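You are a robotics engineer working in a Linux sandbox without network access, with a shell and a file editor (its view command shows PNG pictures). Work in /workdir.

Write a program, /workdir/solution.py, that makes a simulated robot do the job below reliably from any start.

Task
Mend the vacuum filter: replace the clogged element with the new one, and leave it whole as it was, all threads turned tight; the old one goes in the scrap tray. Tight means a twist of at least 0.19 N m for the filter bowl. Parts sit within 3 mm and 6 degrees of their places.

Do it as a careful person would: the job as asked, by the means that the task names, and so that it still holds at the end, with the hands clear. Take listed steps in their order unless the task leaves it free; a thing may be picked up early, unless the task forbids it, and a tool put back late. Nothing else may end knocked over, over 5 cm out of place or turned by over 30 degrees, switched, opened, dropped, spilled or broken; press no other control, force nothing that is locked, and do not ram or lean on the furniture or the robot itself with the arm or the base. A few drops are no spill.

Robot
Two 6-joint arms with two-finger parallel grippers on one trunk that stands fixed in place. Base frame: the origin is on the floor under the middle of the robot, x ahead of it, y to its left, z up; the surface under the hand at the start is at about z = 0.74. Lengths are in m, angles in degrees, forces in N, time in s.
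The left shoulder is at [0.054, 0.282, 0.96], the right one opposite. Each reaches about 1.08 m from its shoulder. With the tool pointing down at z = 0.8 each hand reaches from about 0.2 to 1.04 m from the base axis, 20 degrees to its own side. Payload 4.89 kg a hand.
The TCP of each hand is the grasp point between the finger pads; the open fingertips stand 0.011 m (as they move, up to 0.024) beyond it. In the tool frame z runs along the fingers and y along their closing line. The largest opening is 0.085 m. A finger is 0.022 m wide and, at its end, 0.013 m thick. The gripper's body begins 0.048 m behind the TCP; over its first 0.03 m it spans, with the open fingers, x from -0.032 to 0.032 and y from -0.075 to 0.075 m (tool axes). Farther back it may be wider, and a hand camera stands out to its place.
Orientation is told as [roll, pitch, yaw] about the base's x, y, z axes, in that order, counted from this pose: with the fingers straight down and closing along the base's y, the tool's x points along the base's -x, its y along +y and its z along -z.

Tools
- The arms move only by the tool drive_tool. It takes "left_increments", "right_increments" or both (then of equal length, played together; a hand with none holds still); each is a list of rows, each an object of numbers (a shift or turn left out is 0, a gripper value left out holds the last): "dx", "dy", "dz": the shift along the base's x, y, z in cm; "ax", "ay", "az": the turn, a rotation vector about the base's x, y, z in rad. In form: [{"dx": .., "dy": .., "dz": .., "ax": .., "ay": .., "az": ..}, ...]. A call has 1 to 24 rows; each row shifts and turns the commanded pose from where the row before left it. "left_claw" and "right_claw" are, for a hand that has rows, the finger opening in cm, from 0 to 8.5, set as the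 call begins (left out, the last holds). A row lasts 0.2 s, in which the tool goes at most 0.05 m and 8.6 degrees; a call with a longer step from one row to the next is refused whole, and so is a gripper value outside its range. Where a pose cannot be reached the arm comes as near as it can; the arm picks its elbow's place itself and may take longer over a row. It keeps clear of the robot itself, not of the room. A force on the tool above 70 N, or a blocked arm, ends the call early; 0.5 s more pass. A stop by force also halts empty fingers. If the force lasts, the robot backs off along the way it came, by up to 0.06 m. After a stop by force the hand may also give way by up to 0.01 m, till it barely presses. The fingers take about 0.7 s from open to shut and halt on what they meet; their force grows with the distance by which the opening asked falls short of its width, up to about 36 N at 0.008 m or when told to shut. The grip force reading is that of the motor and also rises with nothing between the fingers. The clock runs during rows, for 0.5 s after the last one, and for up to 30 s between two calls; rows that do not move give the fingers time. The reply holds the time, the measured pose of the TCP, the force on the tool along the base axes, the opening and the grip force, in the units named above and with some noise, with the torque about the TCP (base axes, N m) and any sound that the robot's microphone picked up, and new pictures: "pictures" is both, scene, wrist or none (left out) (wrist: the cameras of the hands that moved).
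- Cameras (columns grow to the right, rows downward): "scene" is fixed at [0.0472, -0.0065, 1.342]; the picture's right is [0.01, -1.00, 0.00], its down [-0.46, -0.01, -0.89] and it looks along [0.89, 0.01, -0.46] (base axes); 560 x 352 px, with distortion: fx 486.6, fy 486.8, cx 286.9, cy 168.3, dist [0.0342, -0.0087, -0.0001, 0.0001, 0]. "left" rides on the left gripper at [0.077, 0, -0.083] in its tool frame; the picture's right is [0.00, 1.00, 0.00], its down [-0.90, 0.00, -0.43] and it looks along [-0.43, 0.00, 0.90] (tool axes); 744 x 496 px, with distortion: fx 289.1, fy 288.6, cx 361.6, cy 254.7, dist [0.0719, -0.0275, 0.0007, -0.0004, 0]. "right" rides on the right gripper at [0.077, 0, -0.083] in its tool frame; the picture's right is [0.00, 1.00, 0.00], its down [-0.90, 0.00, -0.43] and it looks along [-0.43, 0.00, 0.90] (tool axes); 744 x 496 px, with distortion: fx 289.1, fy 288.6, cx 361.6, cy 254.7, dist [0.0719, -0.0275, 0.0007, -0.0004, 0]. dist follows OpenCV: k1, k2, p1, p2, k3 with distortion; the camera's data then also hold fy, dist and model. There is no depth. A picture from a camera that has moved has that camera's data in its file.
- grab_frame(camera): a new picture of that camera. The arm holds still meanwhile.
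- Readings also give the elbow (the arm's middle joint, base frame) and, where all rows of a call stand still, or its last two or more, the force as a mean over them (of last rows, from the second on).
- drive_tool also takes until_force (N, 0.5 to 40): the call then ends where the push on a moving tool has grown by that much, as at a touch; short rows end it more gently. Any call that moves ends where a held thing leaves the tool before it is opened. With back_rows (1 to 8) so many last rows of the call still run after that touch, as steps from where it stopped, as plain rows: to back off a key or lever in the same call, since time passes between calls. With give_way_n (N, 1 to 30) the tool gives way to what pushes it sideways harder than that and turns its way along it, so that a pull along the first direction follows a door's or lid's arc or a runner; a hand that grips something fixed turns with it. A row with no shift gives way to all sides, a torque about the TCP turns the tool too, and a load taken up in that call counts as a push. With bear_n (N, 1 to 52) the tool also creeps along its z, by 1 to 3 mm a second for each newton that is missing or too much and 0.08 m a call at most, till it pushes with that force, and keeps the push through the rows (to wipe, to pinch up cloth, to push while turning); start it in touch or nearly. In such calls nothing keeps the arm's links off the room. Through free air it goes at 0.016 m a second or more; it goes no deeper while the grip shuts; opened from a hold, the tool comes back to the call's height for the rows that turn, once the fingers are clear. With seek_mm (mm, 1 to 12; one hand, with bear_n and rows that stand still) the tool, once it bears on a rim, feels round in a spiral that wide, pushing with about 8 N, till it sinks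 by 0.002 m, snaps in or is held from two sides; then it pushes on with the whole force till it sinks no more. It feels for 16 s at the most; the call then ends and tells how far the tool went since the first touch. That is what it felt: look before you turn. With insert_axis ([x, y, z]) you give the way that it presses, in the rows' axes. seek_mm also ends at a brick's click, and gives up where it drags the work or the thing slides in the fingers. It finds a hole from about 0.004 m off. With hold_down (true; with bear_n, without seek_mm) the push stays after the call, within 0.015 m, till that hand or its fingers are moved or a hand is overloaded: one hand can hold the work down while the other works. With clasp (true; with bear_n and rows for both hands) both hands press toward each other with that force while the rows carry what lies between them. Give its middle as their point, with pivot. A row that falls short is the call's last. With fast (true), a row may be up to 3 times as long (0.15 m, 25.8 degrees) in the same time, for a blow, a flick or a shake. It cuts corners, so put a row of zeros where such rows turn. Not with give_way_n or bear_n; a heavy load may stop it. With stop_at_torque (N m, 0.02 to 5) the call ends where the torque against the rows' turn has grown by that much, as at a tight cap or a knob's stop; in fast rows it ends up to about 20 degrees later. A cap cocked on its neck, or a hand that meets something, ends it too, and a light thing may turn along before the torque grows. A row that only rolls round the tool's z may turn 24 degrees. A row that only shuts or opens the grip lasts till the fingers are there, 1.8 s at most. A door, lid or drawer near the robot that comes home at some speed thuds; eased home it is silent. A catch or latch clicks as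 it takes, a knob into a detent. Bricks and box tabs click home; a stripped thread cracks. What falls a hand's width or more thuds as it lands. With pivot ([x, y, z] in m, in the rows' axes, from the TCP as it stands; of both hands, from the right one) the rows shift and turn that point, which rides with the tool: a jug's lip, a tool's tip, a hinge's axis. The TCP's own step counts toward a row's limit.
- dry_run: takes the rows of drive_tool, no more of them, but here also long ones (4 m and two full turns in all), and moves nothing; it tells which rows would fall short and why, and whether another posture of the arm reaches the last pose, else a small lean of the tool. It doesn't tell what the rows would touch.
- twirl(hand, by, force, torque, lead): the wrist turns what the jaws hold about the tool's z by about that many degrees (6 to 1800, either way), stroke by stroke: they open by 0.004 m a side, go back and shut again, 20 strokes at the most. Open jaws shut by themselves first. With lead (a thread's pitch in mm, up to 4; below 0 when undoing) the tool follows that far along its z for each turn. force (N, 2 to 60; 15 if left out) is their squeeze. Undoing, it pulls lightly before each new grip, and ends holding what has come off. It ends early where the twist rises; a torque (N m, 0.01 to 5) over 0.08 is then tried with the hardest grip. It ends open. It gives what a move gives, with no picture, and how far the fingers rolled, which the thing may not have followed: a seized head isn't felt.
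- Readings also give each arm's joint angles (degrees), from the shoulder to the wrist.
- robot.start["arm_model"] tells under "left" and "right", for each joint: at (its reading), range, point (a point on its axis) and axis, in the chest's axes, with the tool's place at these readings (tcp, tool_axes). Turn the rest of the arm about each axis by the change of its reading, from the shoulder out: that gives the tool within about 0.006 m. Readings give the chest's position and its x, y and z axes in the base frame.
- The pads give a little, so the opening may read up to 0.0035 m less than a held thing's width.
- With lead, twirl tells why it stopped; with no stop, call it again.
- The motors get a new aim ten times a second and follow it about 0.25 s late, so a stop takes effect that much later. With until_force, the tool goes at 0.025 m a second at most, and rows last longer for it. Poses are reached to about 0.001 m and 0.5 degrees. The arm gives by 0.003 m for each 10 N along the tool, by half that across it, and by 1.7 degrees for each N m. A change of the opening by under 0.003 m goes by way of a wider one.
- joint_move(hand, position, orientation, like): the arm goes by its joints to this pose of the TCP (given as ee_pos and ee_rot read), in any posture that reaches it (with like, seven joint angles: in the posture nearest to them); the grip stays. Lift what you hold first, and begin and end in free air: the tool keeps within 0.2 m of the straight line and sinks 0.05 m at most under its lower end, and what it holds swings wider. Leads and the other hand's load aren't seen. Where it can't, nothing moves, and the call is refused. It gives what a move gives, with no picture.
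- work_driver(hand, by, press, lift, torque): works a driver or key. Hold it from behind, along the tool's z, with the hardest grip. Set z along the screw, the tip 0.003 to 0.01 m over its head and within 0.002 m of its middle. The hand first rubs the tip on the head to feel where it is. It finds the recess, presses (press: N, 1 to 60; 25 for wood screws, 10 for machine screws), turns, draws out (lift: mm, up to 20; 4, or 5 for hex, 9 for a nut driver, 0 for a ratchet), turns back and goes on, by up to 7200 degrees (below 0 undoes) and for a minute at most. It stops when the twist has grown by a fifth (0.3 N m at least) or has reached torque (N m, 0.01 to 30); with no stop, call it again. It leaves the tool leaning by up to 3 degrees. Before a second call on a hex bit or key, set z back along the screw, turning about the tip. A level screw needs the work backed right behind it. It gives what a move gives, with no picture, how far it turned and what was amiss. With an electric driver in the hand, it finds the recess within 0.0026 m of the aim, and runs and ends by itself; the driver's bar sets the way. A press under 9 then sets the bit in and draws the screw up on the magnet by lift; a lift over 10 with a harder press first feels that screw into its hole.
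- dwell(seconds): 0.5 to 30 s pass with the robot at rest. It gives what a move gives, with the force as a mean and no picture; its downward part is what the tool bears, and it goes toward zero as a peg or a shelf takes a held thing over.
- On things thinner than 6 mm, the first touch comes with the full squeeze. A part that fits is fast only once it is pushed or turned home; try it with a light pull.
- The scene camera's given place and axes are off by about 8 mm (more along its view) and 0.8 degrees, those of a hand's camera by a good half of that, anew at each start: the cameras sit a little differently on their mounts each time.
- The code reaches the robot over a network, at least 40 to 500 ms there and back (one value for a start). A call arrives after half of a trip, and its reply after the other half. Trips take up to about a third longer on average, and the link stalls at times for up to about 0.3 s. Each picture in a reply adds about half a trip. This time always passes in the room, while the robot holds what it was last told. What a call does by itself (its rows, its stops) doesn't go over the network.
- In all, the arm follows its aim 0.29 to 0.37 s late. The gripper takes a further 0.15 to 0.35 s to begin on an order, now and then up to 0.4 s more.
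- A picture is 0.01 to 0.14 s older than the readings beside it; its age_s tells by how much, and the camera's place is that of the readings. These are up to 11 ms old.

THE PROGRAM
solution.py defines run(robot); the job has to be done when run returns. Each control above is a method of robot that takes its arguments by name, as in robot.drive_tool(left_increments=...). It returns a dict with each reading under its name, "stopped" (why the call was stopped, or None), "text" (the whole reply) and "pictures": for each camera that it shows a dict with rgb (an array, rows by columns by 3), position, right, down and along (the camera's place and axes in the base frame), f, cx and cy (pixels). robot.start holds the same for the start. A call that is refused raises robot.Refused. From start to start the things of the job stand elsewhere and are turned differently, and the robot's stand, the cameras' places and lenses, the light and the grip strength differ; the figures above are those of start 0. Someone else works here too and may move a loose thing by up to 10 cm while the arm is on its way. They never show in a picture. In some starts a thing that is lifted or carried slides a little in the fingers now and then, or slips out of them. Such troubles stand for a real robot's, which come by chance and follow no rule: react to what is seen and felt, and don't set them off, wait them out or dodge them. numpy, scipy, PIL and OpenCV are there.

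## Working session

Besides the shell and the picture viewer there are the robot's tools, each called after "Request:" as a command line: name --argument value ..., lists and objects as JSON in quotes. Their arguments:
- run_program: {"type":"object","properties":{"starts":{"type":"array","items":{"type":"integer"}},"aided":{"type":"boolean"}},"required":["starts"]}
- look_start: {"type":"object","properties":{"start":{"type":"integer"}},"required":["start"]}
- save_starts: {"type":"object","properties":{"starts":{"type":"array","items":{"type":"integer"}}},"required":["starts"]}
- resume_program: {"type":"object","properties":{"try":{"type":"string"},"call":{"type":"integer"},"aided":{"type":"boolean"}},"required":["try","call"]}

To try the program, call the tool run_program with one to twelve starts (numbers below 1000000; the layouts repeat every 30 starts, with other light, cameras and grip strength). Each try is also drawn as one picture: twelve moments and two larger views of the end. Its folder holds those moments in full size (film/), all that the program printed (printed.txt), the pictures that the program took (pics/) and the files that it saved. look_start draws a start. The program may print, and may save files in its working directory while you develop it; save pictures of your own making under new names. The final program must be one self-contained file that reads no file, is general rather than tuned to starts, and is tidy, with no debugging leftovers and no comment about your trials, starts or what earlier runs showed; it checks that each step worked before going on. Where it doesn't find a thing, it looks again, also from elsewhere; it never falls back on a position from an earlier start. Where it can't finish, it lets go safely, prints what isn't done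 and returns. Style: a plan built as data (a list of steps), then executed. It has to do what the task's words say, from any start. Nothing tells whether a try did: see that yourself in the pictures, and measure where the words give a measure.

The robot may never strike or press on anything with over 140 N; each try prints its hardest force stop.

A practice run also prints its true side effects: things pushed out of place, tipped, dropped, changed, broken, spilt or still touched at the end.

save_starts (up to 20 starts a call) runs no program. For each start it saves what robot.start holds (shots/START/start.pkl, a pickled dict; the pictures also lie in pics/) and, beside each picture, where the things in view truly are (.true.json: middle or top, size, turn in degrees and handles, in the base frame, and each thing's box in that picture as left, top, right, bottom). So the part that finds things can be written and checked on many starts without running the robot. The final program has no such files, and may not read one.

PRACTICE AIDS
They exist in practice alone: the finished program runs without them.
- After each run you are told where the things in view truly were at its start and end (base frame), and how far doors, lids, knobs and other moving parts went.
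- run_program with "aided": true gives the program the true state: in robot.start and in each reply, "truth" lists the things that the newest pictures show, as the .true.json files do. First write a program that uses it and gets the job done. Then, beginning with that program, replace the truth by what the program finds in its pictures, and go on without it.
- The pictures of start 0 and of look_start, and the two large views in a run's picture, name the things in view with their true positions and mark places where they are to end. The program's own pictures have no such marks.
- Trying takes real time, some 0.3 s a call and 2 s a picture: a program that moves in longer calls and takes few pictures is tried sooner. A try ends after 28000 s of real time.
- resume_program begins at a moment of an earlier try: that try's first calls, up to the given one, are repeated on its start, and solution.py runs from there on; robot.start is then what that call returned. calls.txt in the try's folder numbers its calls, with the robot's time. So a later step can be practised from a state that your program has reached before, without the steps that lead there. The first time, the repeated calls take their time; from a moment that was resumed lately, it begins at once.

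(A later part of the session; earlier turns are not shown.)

```bash
cd /workdir; ls runs | tail -40; cat runs/013_start0/log.txt | cut -c1-220 | head -150
```

```text
008_start6
009_start6
010_start10
010_start11
010_start12
010_start13
010_start14
010_start15
010_start7
010_start8
011_start8
012_start1
013_start0
013_start10
013_start15
013_start7
014_start30
014_start31
014_start32
014_start33
014_start34
014_start35
014_start36
014_start37
014_start38
014_start39
014_start40
014_start41
015_start42
015_start43
015_start44
015_start45
015_start46
015_start47
015_start48
015_start49
015_start60
015_start61
015_start62
015_start63
==== STEP find the filter, the tray and the leaflet
  1 l t=3.3 n=12 {'left_claw': 8.5} p=[0.4204, 0.4482, 1.1006] r=[0.0, 0.0, -0.1] F=[-0.1, -1.1, 1.0] M=[0.0, 0.01, -0.01] gap=0.0852
  2 r t=4.6 n=2  p=[0.5722, -0.253, 1.1002] r=[-0.1, -0.2, 0.0] F=[0.2, -0.8, 0.0] M=[-0.01, -0.02, -0.03] gap=0.0852
  3 r t=7.7 n=11 {'right_claw': 8.5} p=[0.4202, -0.4509, 1.0979] r=[-0.1, -0.1, 0.0] F=[-0.8, 0.0, 0.0] M=[-0.02, 0.0, 0.0] gap=0.0852
  4 r t=11.4 n=14  p=[0.4515, -0.101, 1.0978] r=[-0.1, -0.1, 0.0] F=[0.0, -1.1, 0.8] M=[0.0, 0.0, -0.02] gap=0.0852
  5 VIEW v001
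   * find_site 1.2s ('filter', [0.765, -0.062, -45.541], 0.47)
  6 r t=15.5 n=11  p=[0.6935, -0.131, 1.0992] r=[0.0, 0.1, -45.5] F=[-0.5, 0.5, 0.4] M=[0.0, 0.03, -0.01] gap=0.0852
  7 VIEW v002
  8 r t=18.5 n=7  p=[0.7578, -0.0136, 1.1023] r=[0.0, 0.1, -45.5] F=[0.2, 0.4, 0.3] M=[0.01, -0.02, 0.02] gap=0.0852
  9 VIEW v003
   * find_site 0.7s ('tray', [0.916, 0.117, -43.866], 0.92)
   * find_site 1.6s ('leaflet', [0.96, -0.264, -50.682], 0.65)
   * find_site 0.3s ('tray', [0.916, 0.117, -43.866], 0.92)
>> calibrate
   * choose 2.8s (28, [0.765, -0.062, 0.897, -130.541, 0.0], 0.085, 'awk', 0.0)
  11 r t=25.9 n=13 {'right_claw': 8.5} p=[0.762, -0.0599, 0.8971] r=[-0.3, 0.1, 39.4] F=[-0.2, 1.0, -0.2] M=[0.0, -0.01, -0.01] gap=0.0852
  12 VIEW v004
  13 r t=29.0 n=9 {'right_claw': 8.5} p=[0.7634, -0.0616, 0.8975] r=[-0.2, 0.2, -15.7] F=[0.0, 0.6, 0.1] M=[0.03, -0.01, 0.01] gap=0.0852
  14 VIEW v005
  15 r t=32.4 n=10 {'right_claw': 8.5} p=[0.7647, -0.0613, 0.8977] r=[0.0, -0.1, -75.5] F=[0.3, 0.2, -0.4] M=[0.03, 0.03, 0.02] gap=0.0852
  16 VIEW v006
  17 r t=35.5 n=9 {'right_claw': 8.5} p=[0.7648, -0.0618, 0.8978] r=[0.0, 0.0, -130.6] F=[0.5, -0.1, 0.2] M=[0.02, -0.01, 0.0] gap=0.0852
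  18 VIEW v007
   * fit_mount 1.5s ([0.7669, -0.0602, -44.8178], [3.8, 2.2, -5.9, -5.0, 0.9, -2.4], ([0.767, -0.06, 0.808], 'tilt', 0, 'yaw', -135.0))
   * find_site 0.4s ('tray', [0.919, 0.122, -44.398], 0.91)
   * likely_poses 7.0s ('the new element', 6024, [([0.878, -0.086, 0.766], 0, 0.88), ([0.69, -0.675, 0.755], 90, 0.71), ([0.69, -0.675, 0.755], 90, 0.71), ([0.692, -0.68, 0.755], 90, 0.69)])
==== STEP unscrew the bowl and stand it aside
   * choose 2.3s (28, [0.765, -0.062, 0.922, 0.182, 0.0], 0.085, 'awk', 0.0)
  20 r t=44.7 n=8 {'right_claw': 8.5} p=[0.7646, -0.0622, 0.9223] r=[0.0, 0.0, -89.9] F=[-0.2, 0.6, -0.1] M=[0.01, 0.0, -0.05] gap=0.0852
  21 VIEW v008
  22 r t=49.0 n=14 {'right_claw': 8.5} p=[0.7639, -0.061, 0.9216] r=[0.2, -0.2, 0.2] F=[-0.1, 0.4, 0.0] M=[-0.01, 0.01, 0.02] gap=0.0852
  23 VIEW v009
   * find_site 0.1s ('tray', [0.906, 0.109, -44.65], 0.59)
   * likely_poses 0.4s ('the bowl', 121, [([0.767, -0.061, 0.817], 0, 0.67), ([0.769, -0.053, 0.81], 90, 0.36), ([0.779, -0.061, 0.81], 90, 0.34), ([0.77, -0.063, 0.81], 90, 0.29)])
   * measure 1.7s ('the bowl', [0.7668, -0.0605, 0.817], [0.0, 0.0, 1.0], 'tilt', 0, 'fit', 0.56, 'brown', False, 'TRUE', ([0.767, -0.06, 0.817], 'tilt', 0, 'yaw', -135.0))
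>> unscrew
  24 r t=56.3 n=19 {'right_claw': 8.5} p=[0.7672, -0.0609, 0.8596] r=[0.2, 0.0, -134.7] F=[0.8, -0.3, -0.4] M=[0.01, 0.0, -0.04] gap=0.0852
  25 r t=58.6 n=1 {'until_force': 5} p=[0.767, -0.0615, 0.8256] r=[0.2, 0.0, -134.6] F=[0.2, 0.3, 0.1] M=[0.0, 0.0, 0.0] gap=0.0852
  26 r t=61.1 n=2 {'right_claw': 0.0} p=[0.7672, -0.0617, 0.8259] r=[0.3, 0.0, -134.6] F=[-1.0, -0.1, 2.1] M=[-0.02, 0.01, -0.01] gap=0.0532
  27 r t=66.4 n=22  p=[0.7684, -0.0596, 0.8267] r=[0.1, -0.2, 45.2] F=[6.2, 0.4, 5.6] M=[0.27, 0.16, -0.07] gap=0.0532
  28 r t=67.7 n=1 {'until_force': 6} p=[0.7684, -0.0596, 0.8267] r=[0.2, -0.2, 45.3] F=[4.2, -0.7, 0.1] M=[-0.03, 0.05, -0.07] gap=0.0532
      TEXT ['stopped in row 1 (right hand): TOUCH']
  29 r t=69.6 n=1 {'right_claw': 7.300000000000001} p=[0.7684, -0.0596, 0.8266] r=[0.2, -0.2, 45.3] F=[0.2, -0.8, -0.4] M=[0.01, 0.03, -0.02] gap=0.0733
  30 r t=74.9 n=22  p=[0.7666, -0.0585, 0.8241] r=[0.1, 0.1, -134.9] F=[-0.5, 0.0, 0.5] M=[0.01, 0.01, 0.02] gap=0.0733
  31 r t=77.2 n=2 {'right_claw': 0.0} p=[0.7672, -0.0607, 0.8272] r=[0.4, 0.1, -135.0] F=[1.9, -2.0, 1.4] M=[0.04, 0.08, 0.02] gap=0.0532
  32 r t=82.8 n=22  p=[0.7678, -0.0596, 0.8297] r=[0.2, -0.2, 44.7] F=[6.7, 0.0, 0.9] M=[0.22, 0.14, -0.01] gap=0.0532
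  33 r t=84.0 n=1 {'until_force': 6} p=[0.7678, -0.0596, 0.8297] r=[0.2, -0.2, 44.8] F=[4.4, 0.3, -1.5] M=[0.03, 0.01, 0.01] gap=0.0532
      TEXT ['stopped in row 1 (right hand): TOUCH']
  34 r t=85.4 n=1 {'right_claw': 7.300000000000001} p=[0.766, -0.0593, 0.8287] r=[-0.1, 0.1, 45.2] F=[0.9, 0.2, 1.6] M=[0.02, -0.02, 0.01] gap=0.0731
  35 r t=90.7 n=22  p=[0.7663, -0.0599, 0.8259] r=[-0.2, -0.1, -135.0] F=[-0.7, -0.3, 0.1] M=[-0.01, 0.0, 0.02] gap=0.0731
  36 r t=93.3 n=2 {'right_claw': 0.0} p=[0.767, -0.0607, 0.8264] r=[0.2, -0.1, -134.9] F=[3.2, -2.2, 2.0] M=[0.01, 0.06, 0.01] gap=0.053
  37 r t=98.6 n=22  p=[0.7673, -0.0596, 0.8279] r=[0.2, -0.4, 44.9] F=[6.0, 1.0, -0.7] M=[0.03, -0.18, -0.04] gap=0.053
  38 r t=99.8 n=1 {'until_force': 6} p=[0.7673, -0.0595, 0.8279] r=[0.2, -0.3, 44.9] F=[4.7, 0.6, -1.1] M=[-0.05, 0.1, -0.05] gap=0.053
      TEXT ['stopped in row 1 (right hand): TOUCH']
  39 r t=101.3 n=1 {'right_claw': 7.300000000000001} p=[0.7663, -0.0603, 0.8275] r=[0.2, -0.3, 44.9] F=[0.2, 0.9, 0.5] M=[-0.01, -0.01, -0.01] gap=0.0733
  40 r t=106.6 n=22  p=[0.7662, -0.0591, 0.8281] r=[0.3, -0.2, -134.8] F=[0.4, 0.2, 0.4] M=[0.01, 0.03, -0.01] gap=0.0733
  41 r t=108.9 n=2 {'right_claw': 0.0} p=[0.7666, -0.0605, 0.8295] r=[0.4, 0.0, -134.9] F=[2.7, -3.7, 1.7] M=[0.02, 0.04, 0.05] gap=0.053
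  42 r t=114.2 n=22  p=[0.7672, -0.0612, 0.8313] r=[0.4, -0.1, 44.8] F=[3.9, -2.6, -1.3] M=[-0.01, 0.03, -0.04] gap=0.053
  43 r t=115.5 n=1 {'until_force': 6} p=[0.7672, -0.0612, 0.8313] r=[0.3, -0.1, 45.0] F=[4.0, 0.4, 0.6] M=[-0.01, 0.0, -0.04] gap=0.053
      TEXT ['stopped in row 1 (right hand): TOUCH']
  44 r t=117.4 n=1 {'right_claw': 7.300000000000001} p=[0.7673, -0.0612, 0.8313] r=[0.3, -0.1, 45.0] F=[-0.6, 0.0, -0.1] M=[0.05, 0.0, -0.01] gap=0.0733
  45 r t=122.7 n=22  p=[0.7665, -0.0592, 0.8276] r=[-0.1, 0.1, -134.9] F=[-0.3, -0.9, -0.1] M=[-0.02, 0.01, 0.01] gap=0.0733
  46 r t=125.0 n=2 {'right_claw': 0.0} p=[0.7664, -0.0607, 0.8292] r=[0.1, 0.1, -134.9] F=[6.0, -1.5, 1.8] M=[0.01, 0.09, 0.0] gap=0.053
  47 r t=130.4 n=22  p=[0.7667, -0.0599, 0.83] r=[0.0, 0.0, 44.8] F=[3.0, -2.3, 0.0] M=[-0.01, -0.01, -0.04] gap=0.053
  48 r t=131.6 n=1 {'until_force': 6} p=[0.7667, -0.0599, 0.83] r=[0.1, 0.0, 45.1] F=[3.1, -2.0, -0.2] M=[0.01, 0.05, -0.01] gap=0.053
      TEXT ['stopped in row 1 (right hand): TOUCH']
  49 r t=133.5 n=1 {'right_claw': 7.300000000000001} p=[0.7667, -0.0599, 0.83] r=[0.1, 0.0, 45.1] F=[-0.3, -0.4, 0.1] M=[-0.01, 0.03, 0.0] gap=0.0734
  50 r t=138.8 n=22  p=[0.7663, -0.059, 0.8335] r=[0.0, 0.0, -134.9] F=[-0.1, 1.0, 0.3] M=[0.03, 0.0, -0.01] gap=0.0734
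  51 r t=141.4 n=2 {'right_claw': 0.0} p=[0.7654, -0.0611, 0.8338] r=[0.3, 0.1, -134.9] F=[3.1, -2.9, 2.2] M=[0.03, 0.07, 0.0] gap=0.0532
  52 r t=146.7 n=22  p=[0.7681, -0.0593, 0.8357] r=[0.0, -0.3, 45.0] F=[6.2, -0.4, 4.1] M=[0.26, 0.15, -0.02] gap=0.0532
  53 r t=147.9 n=1 {'until_force': 6} p=[0.7681, -0.0593, 0.8357] r=[0.3, -0.4, 44.9] F=[4.1, 0.4, -0.7] M=[0.01, 0.06, 0.05] gap=0.0532
      TEXT ['stopped in row 1 (right hand): TOUCH']
  54 r t=149.8 n=1 {'right_claw': 7.300000000000001} p=[0.7682, -0.0592, 0.8357] r=[0.2, -0.4, 45.0] F=[0.1, 0.8, 0.0] M=[0.0, 0.0, -0.01] gap=0.0734
  55 r t=155.1 n=22  p=[0.7642, -0.0601, 0.8342] r=[-0.1, 0.2, -134.7] F=[0.3, -0.8, -0.1] M=[-0.02, -0.02, 0.03] gap=0.0734
  56 r t=157.7 n=2 {'right_claw': 0.0} p=[0.7662, -0.061, 0.8358] r=[0.2, 0.2, -134.9] F=[2.6, -4.7, 1.8] M=[0.06, 0.08, 0.02] gap=0.0533
  57 r t=163.0 n=22  p=[0.7663, -0.0606, 0.8353] r=[0.0, -0.1, 45.0] F=[4.2, 0.6, -0.1] M=[0.03, -0.13, -0.01] gap=0.0533
  58 r t=164.4 n=1 {'until_force': 6} p=[0.7679, -0.0607, 0.8476] r=[0.2, 0.1, 45.0] F=[0.5, 1.2, 0.1] M=[-0.03, 0.01, -0.01] gap=0.0533
   * hold 0.0s ([-0.0, -0.0, 0.007], [0.0, 0.0, -1.0])
>> put aside
  59 r t=166.7 n=3  p=[0.7649, -0.0613, 0.9065] r=[0.2, 0.0, 45.0] F=[0.3, -0.3, -0.6] M=[0.01, -0.02, 0.04] gap=0.0001
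      TEXT ['stopped in row 3 (right hand): the held thing left the tool; the commanded pose is now the measured one']
PRINT Trouble while trying to unscrew the bowl and stand it aside: the bowl slipped out of the fingers.
>> make_safe
  60 r t=168.2 n=1 {'right_claw': 1.41} p=[0.7649, -0.0613, 0.9065] r=[0.2, 0.0, 45.0] F=[0.2, -0.1, -0.3] M=[-0.01, 0.0, 0.0] gap=0.0138
   * choose 0.7s (28, [0.765, -0.061, 1.04, -89.818, 0.0], 0.085, 'awk', 0.0)
  62 r t=172.0 n=8 {'right_claw': 8.5} p=[0.7617, -0.0604, 1.0383] r=[0.3, 0.1, 0.3] F=[0.8, 0.7, 1.1] M=[0.01, 0.02, 0.0] gap=0.0852
  63 VIEW v010
  64 r t=176.3 n=14 {'right_claw': 8.5} p=[0.768, -0.0598, 1.0384] r=[0.0, 0.2, -89.7] F=[0.4, 0.6, 0.1] M=[-0.01, -0.02, 0.02] gap=0.0852
  65 VIEW v011
   * find_site 0.1s ('tray', [0.916, 0.116, -48.177], 0.95)
   * likely_poses 6.6s ('the bowl', 2983, [([0.767, -0.06, 0.817], 0, 0.64), ([0.77, -0.069, 0.81], 90, 0.4), ([0.876, -0.114, 0.768], 90, 0.38), ([0.887, 0.075, 0.772], 90, 0.36)])
   * choose 2.2s (28, [0.767, -0.06, 0.922, 0.182, 0.0], 0.085, 'awk', 0.0)
  67 r t=184.6 n=6 {'right_claw': 8.5} p=[0.7652, -0.0597, 0.9214] r=[0.0, 0.1, -89.6] F=[0.9, 0.3, 0.2] M=[0.0, 0.03, 0.0] gap=0.0852
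  68 VIEW v012
  69 r t=188.7 n=14 {'right_claw': 8.5} p=[0.7692, -0.0594, 0.9208] r=[0.0, 0.0, 0.1] F=[0.4, 0.5, 0.8] M=[0.0, 0.0, -0.01] gap=0.0852
  70 VIEW v013
   * find_site 0.1s ('tray', [0.908, 0.111, -42.255], 0.63)
   * likely_poses 0.6s ('the bowl', 121, [([0.769, -0.062, 0.817], 0, 0.62), ([0.78, -0.043, 0.81], 90, 0.39), ([0.767, -0.072, 0.81], 90, 0.38), ([0.762, -0.078, 0.81], 90, 0.35)])
   * measure 2.0s ('the bowl', [0.7676, -0.0635, 0.817], [0.0, 0.0, 1.0], 'tilt', 0, 'fit', 0.53, 'brown', False, 'TRUE', ([0.767, -0.06, 0.826], 'tilt', 0, 'yaw', 52.0))
>> unscrew
  71 r t=196.0 n=19 {'right_claw': 8.5} p=[0.7673, -0.0605, 0.8911] r=[-0.4, 0.1, -134.8] F=[-0.5, 0.2, 0.1] M=[0.0, -0.03, 0.02] gap=0.0852
  72 r t=199.6 n=2 {'until_force': 5} p=[0.7673, -0.0575, 0.8249] r=[-0.4, 0.1, -134.8] F=[0.2, 0.3, 0.1] M=[-0.01, 0.02, -0.02] gap=0.0852
  73 r t=201.9 n=2 {'right_claw': 0.0} p=[0.7677, -0.0594, 0.8257] r=[0.1, 0.2, -134.9] F=[1.9, -1.3, 1.6] M=[0.04, 0.08, -0.02] gap=0.0563
  74 r t=207.2 n=22  p=[0.767, -0.0589, 0.8252] r=[-0.1, 0.3, 43.7] F=[0.5, -4.1, -1.4] M=[-0.03, -0.01, -0.79] gap=0.0556
  75 r t=208.4 n=1 {'until_force': 6} p=[0.7669, -0.0589, 0.8257] r=[0.0, 0.3, 44.5] F=[-0.5, 0.2, -1.2] M=[-0.01, 0.01, 0.0] gap=0.0556
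      TEXT ['stopped in row 1 (right hand): TOUCH']
  76 r t=210.1 n=1 {'right_claw': 7.300000000000001} p=[0.7669, -0.0588, 0.8253] r=[-0.1, 0.3, 44.9] F=[0.3, 0.2, -0.5] M=[0.02, 0.04, 0.0] gap=0.0727
  77 r t=215.4 n=22  p=[0.7647, -0.0581, 0.8258] r=[-0.2, -0.1, -134.6] F=[-0.4, 0.0, 0.1] M=[-0.03, -0.01, 0.0] gap=0.0727
  78 r t=218.2 n=2 {'right_claw': 0.0} p=[0.7655, -0.0595, 0.8261] r=[0.3, -0.1, -135.1] F=[2.7, -1.1, -0.1] M=[0.0, -0.08, 0.0] gap=0.0554
  79 r t=223.5 n=22  p=[0.7648, -0.0586, 0.829] r=[-0.1, 0.2, 45.1] F=[-0.7, 0.2, -0.3] M=[0.03, 0.01, -0.02] gap=0.0554
  80 r t=224.8 n=1 {'until_force': 6} p=[0.7654, -0.0582, 0.8388] r=[-0.1, 0.3, 45.0] F=[0.5, 0.1, -1.6] M=[0.01, -0.03, -0.04] gap=0.0552
   * hold 0.0s ([-0.0, 0.0, 0.007], [0.01, -0.0, -1.0])
>> put aside
  81 r t=226.5 n=4  p=[0.7667, -0.0604, 0.9061] r=[-0.1, 0.2, 45.0] F=[0.0, -0.3, -0.9] M=[0.01, 0.0, -0.01] gap=0.0552
  82 VIEW v014
   * find_site 0.1s ('tray', [0.79, -0.019, -129.636], 0.03)
   * choose 6.4s (275, [0.68, -0.18, 0.782, -44.818, 0.3], 0.073, 'awk', 0.0)
  84 r t=235.1 n=16  p=[0.6791, -0.1792, 0.8108] r=[-0.1, 0.2, -44.7] F=[0.0, 0.4, -1.5] M=[0.01, 0.02, -0.02] gap=0.0524
  85 r t=237.4 n=3 {'until_force': 4} p=[0.6798, -0.1814, 0.7808] r=[-0.1, 0.2, -44.7] F=[0.4, 0.2, 0.0] M=[-0.02, 0.01, 0.01] gap=0.0524
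      TEXT ['stopped in row 3 (right hand): TOUCH']
  86 r t=238.9 n=1 {'right_claw': 7.300000000000001} p=[0.6797, -0.1813, 0.7808] r=[-0.1, 0.2, -44.7] F=[0.7, 0.2, 0.3] M=[-0.05, 0.01, 0.03] gap=0.0739
  87 r t=240.2 n=2  p=[0.6784, -0.182, 0.8553] r=[-0.1, 0.2, -44.7] F=[-0.4, -0.1, -0.3] M=[0.0, -0.02, 0.01] gap=0.0739
   * choose 0.9s (28, [0.68, -0.18, 0.88, -89.818, 0.0], 0.085, 'awk', 0.0)
  89 r t=241.9 n=1  p=[0.6785, -0.18, 0.8616] r=[-0.1, 0.2, -44.7] F=[-1.1, 0.5, -0.1] M=[0.01, 0.01, 0.01] gap=0.0739
  90 r t=244.8 n=8 {'right_claw': 8.5} p=[0.6816, -0.1795, 0.887] r=[0.1, 0.1, 0.2] F=[-0.3, -0.6, -0.8] M=[0.02, -0.02, 0.02] gap=0.0853
  91 VIEW v015
  92 r t=249.0 n=14 {'right_claw': 8.5} p=[0.6809, -0.1795, 0.8778] r=[0.1, 0.0, -89.8] F=[0.0, -0.3, -0.6] M=[0.02, 0.02, 0.03] gap=0.0853
  93 VIEW v016
   * find_site 0.3s ('tray', [0.821, 0.016, -39.408], 0.1)
   * likely_poses 0.5s ('the bowl', 121, [([0.679, -0.18, 0.775], 0, 0.8), ([0.686, -0.18, 0.768], 90, 0.33), ([0.674, -0.19, 0.768], 90, 0.32), ([0.666, -0.198, 0.768], 90, 0.31)])
   * measure 1.5s ('the bowl', [0.6788, -0.18, 0.775], [0.0, 0.0, 1.0], 'tilt', 0, 'fit', 0.73, 'brown', False, 'TRUE', ([0.679, -0.18, 0.775], 'tilt', 0, 'yaw', 146.0))
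==== STEP put the clogged element in the scrap tray
  94 r t=255.8 n=17 {'right_claw': 8.5} p=[0.4204, -0.4515, 1.096] r=[0.3, -0.2, 0.0] F=[-0.7, -0.5, 1.2] M=[0.01, -0.02, -0.02] gap=0.0853
   * choose 0.5s (28, [0.754, 0.011, 1.052, -79.818, -15.0], 0.085, 'awk', 0.0)
  96 l t=261.6 n=22 {'left_claw': 8.5} p=[0.697, -0.05, 1.0475] r=[-0.2, -14.9, -9.7] F=[0.2, 0.3, 0.2] M=[0.0, 0.02, 0.02] gap=0.0852
  97 VIEW v017
  98 l t=265.1 n=11 {'left_claw': 8.5} p=[0.7554, 0.0094, 1.0548] r=[0.2, -15.0, -79.8] F=[0.2, -0.3, 1.2] M=[0.01, -0.01, 0.01] gap=0.0852
  99 VIEW v018
>> calibrate
   * choose 1.4s (28, [0.767, -0.06, 0.897, 40.182, 0.0], 0.085, 'awk', 0.0)
  101 l t=269.2 n=9 {'left_claw': 8.5} p=[0.7697, -0.0598, 0.9013] r=[0.1, 0.0, -129.9] F=[0.1, -0.9, 1.0] M=[0.02, 0.0, 0.0] gap=0.0852
  102 VIEW v019
  103 l t=272.3 n=9 {'left_claw': 8.5} p=[0.7674, -0.0609, 0.8952] r=[0.0, 0.0, -75.0] F=[0.3, -0.1, -0.4] M=[0.01, -0.06, 0.0] gap=0.0852
  104 VIEW v020
  105 l t=275.8 n=10 {'left_claw': 8.5} p=[0.7671, -0.0616, 0.8985] r=[0.0, 0.0, -14.8] F=[-0.9, 0.9, -0.2] M=[0.04, 0.02, 0.0] gap=0.0852
  106 VIEW v021
  107 l t=278.9 n=9 {'left_claw': 8.5} p=[0.7674, -0.0611, 0.8964] r=[0.4, -0.1, 40.3] F=[-0.1, 0.3, 0.0] M=[0.0, -0.01, 0.02] gap=0.0852
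  108 VIEW v022
   * fit_mount 0.7s ([0.7681, -0.0597, -45.2793], [-1.2, -3.9, -5.1, -4.0, -3.2, -1.5], ([0.768, -0.061, 0.808], 'tilt', 0, 'yaw', -135.0))
```

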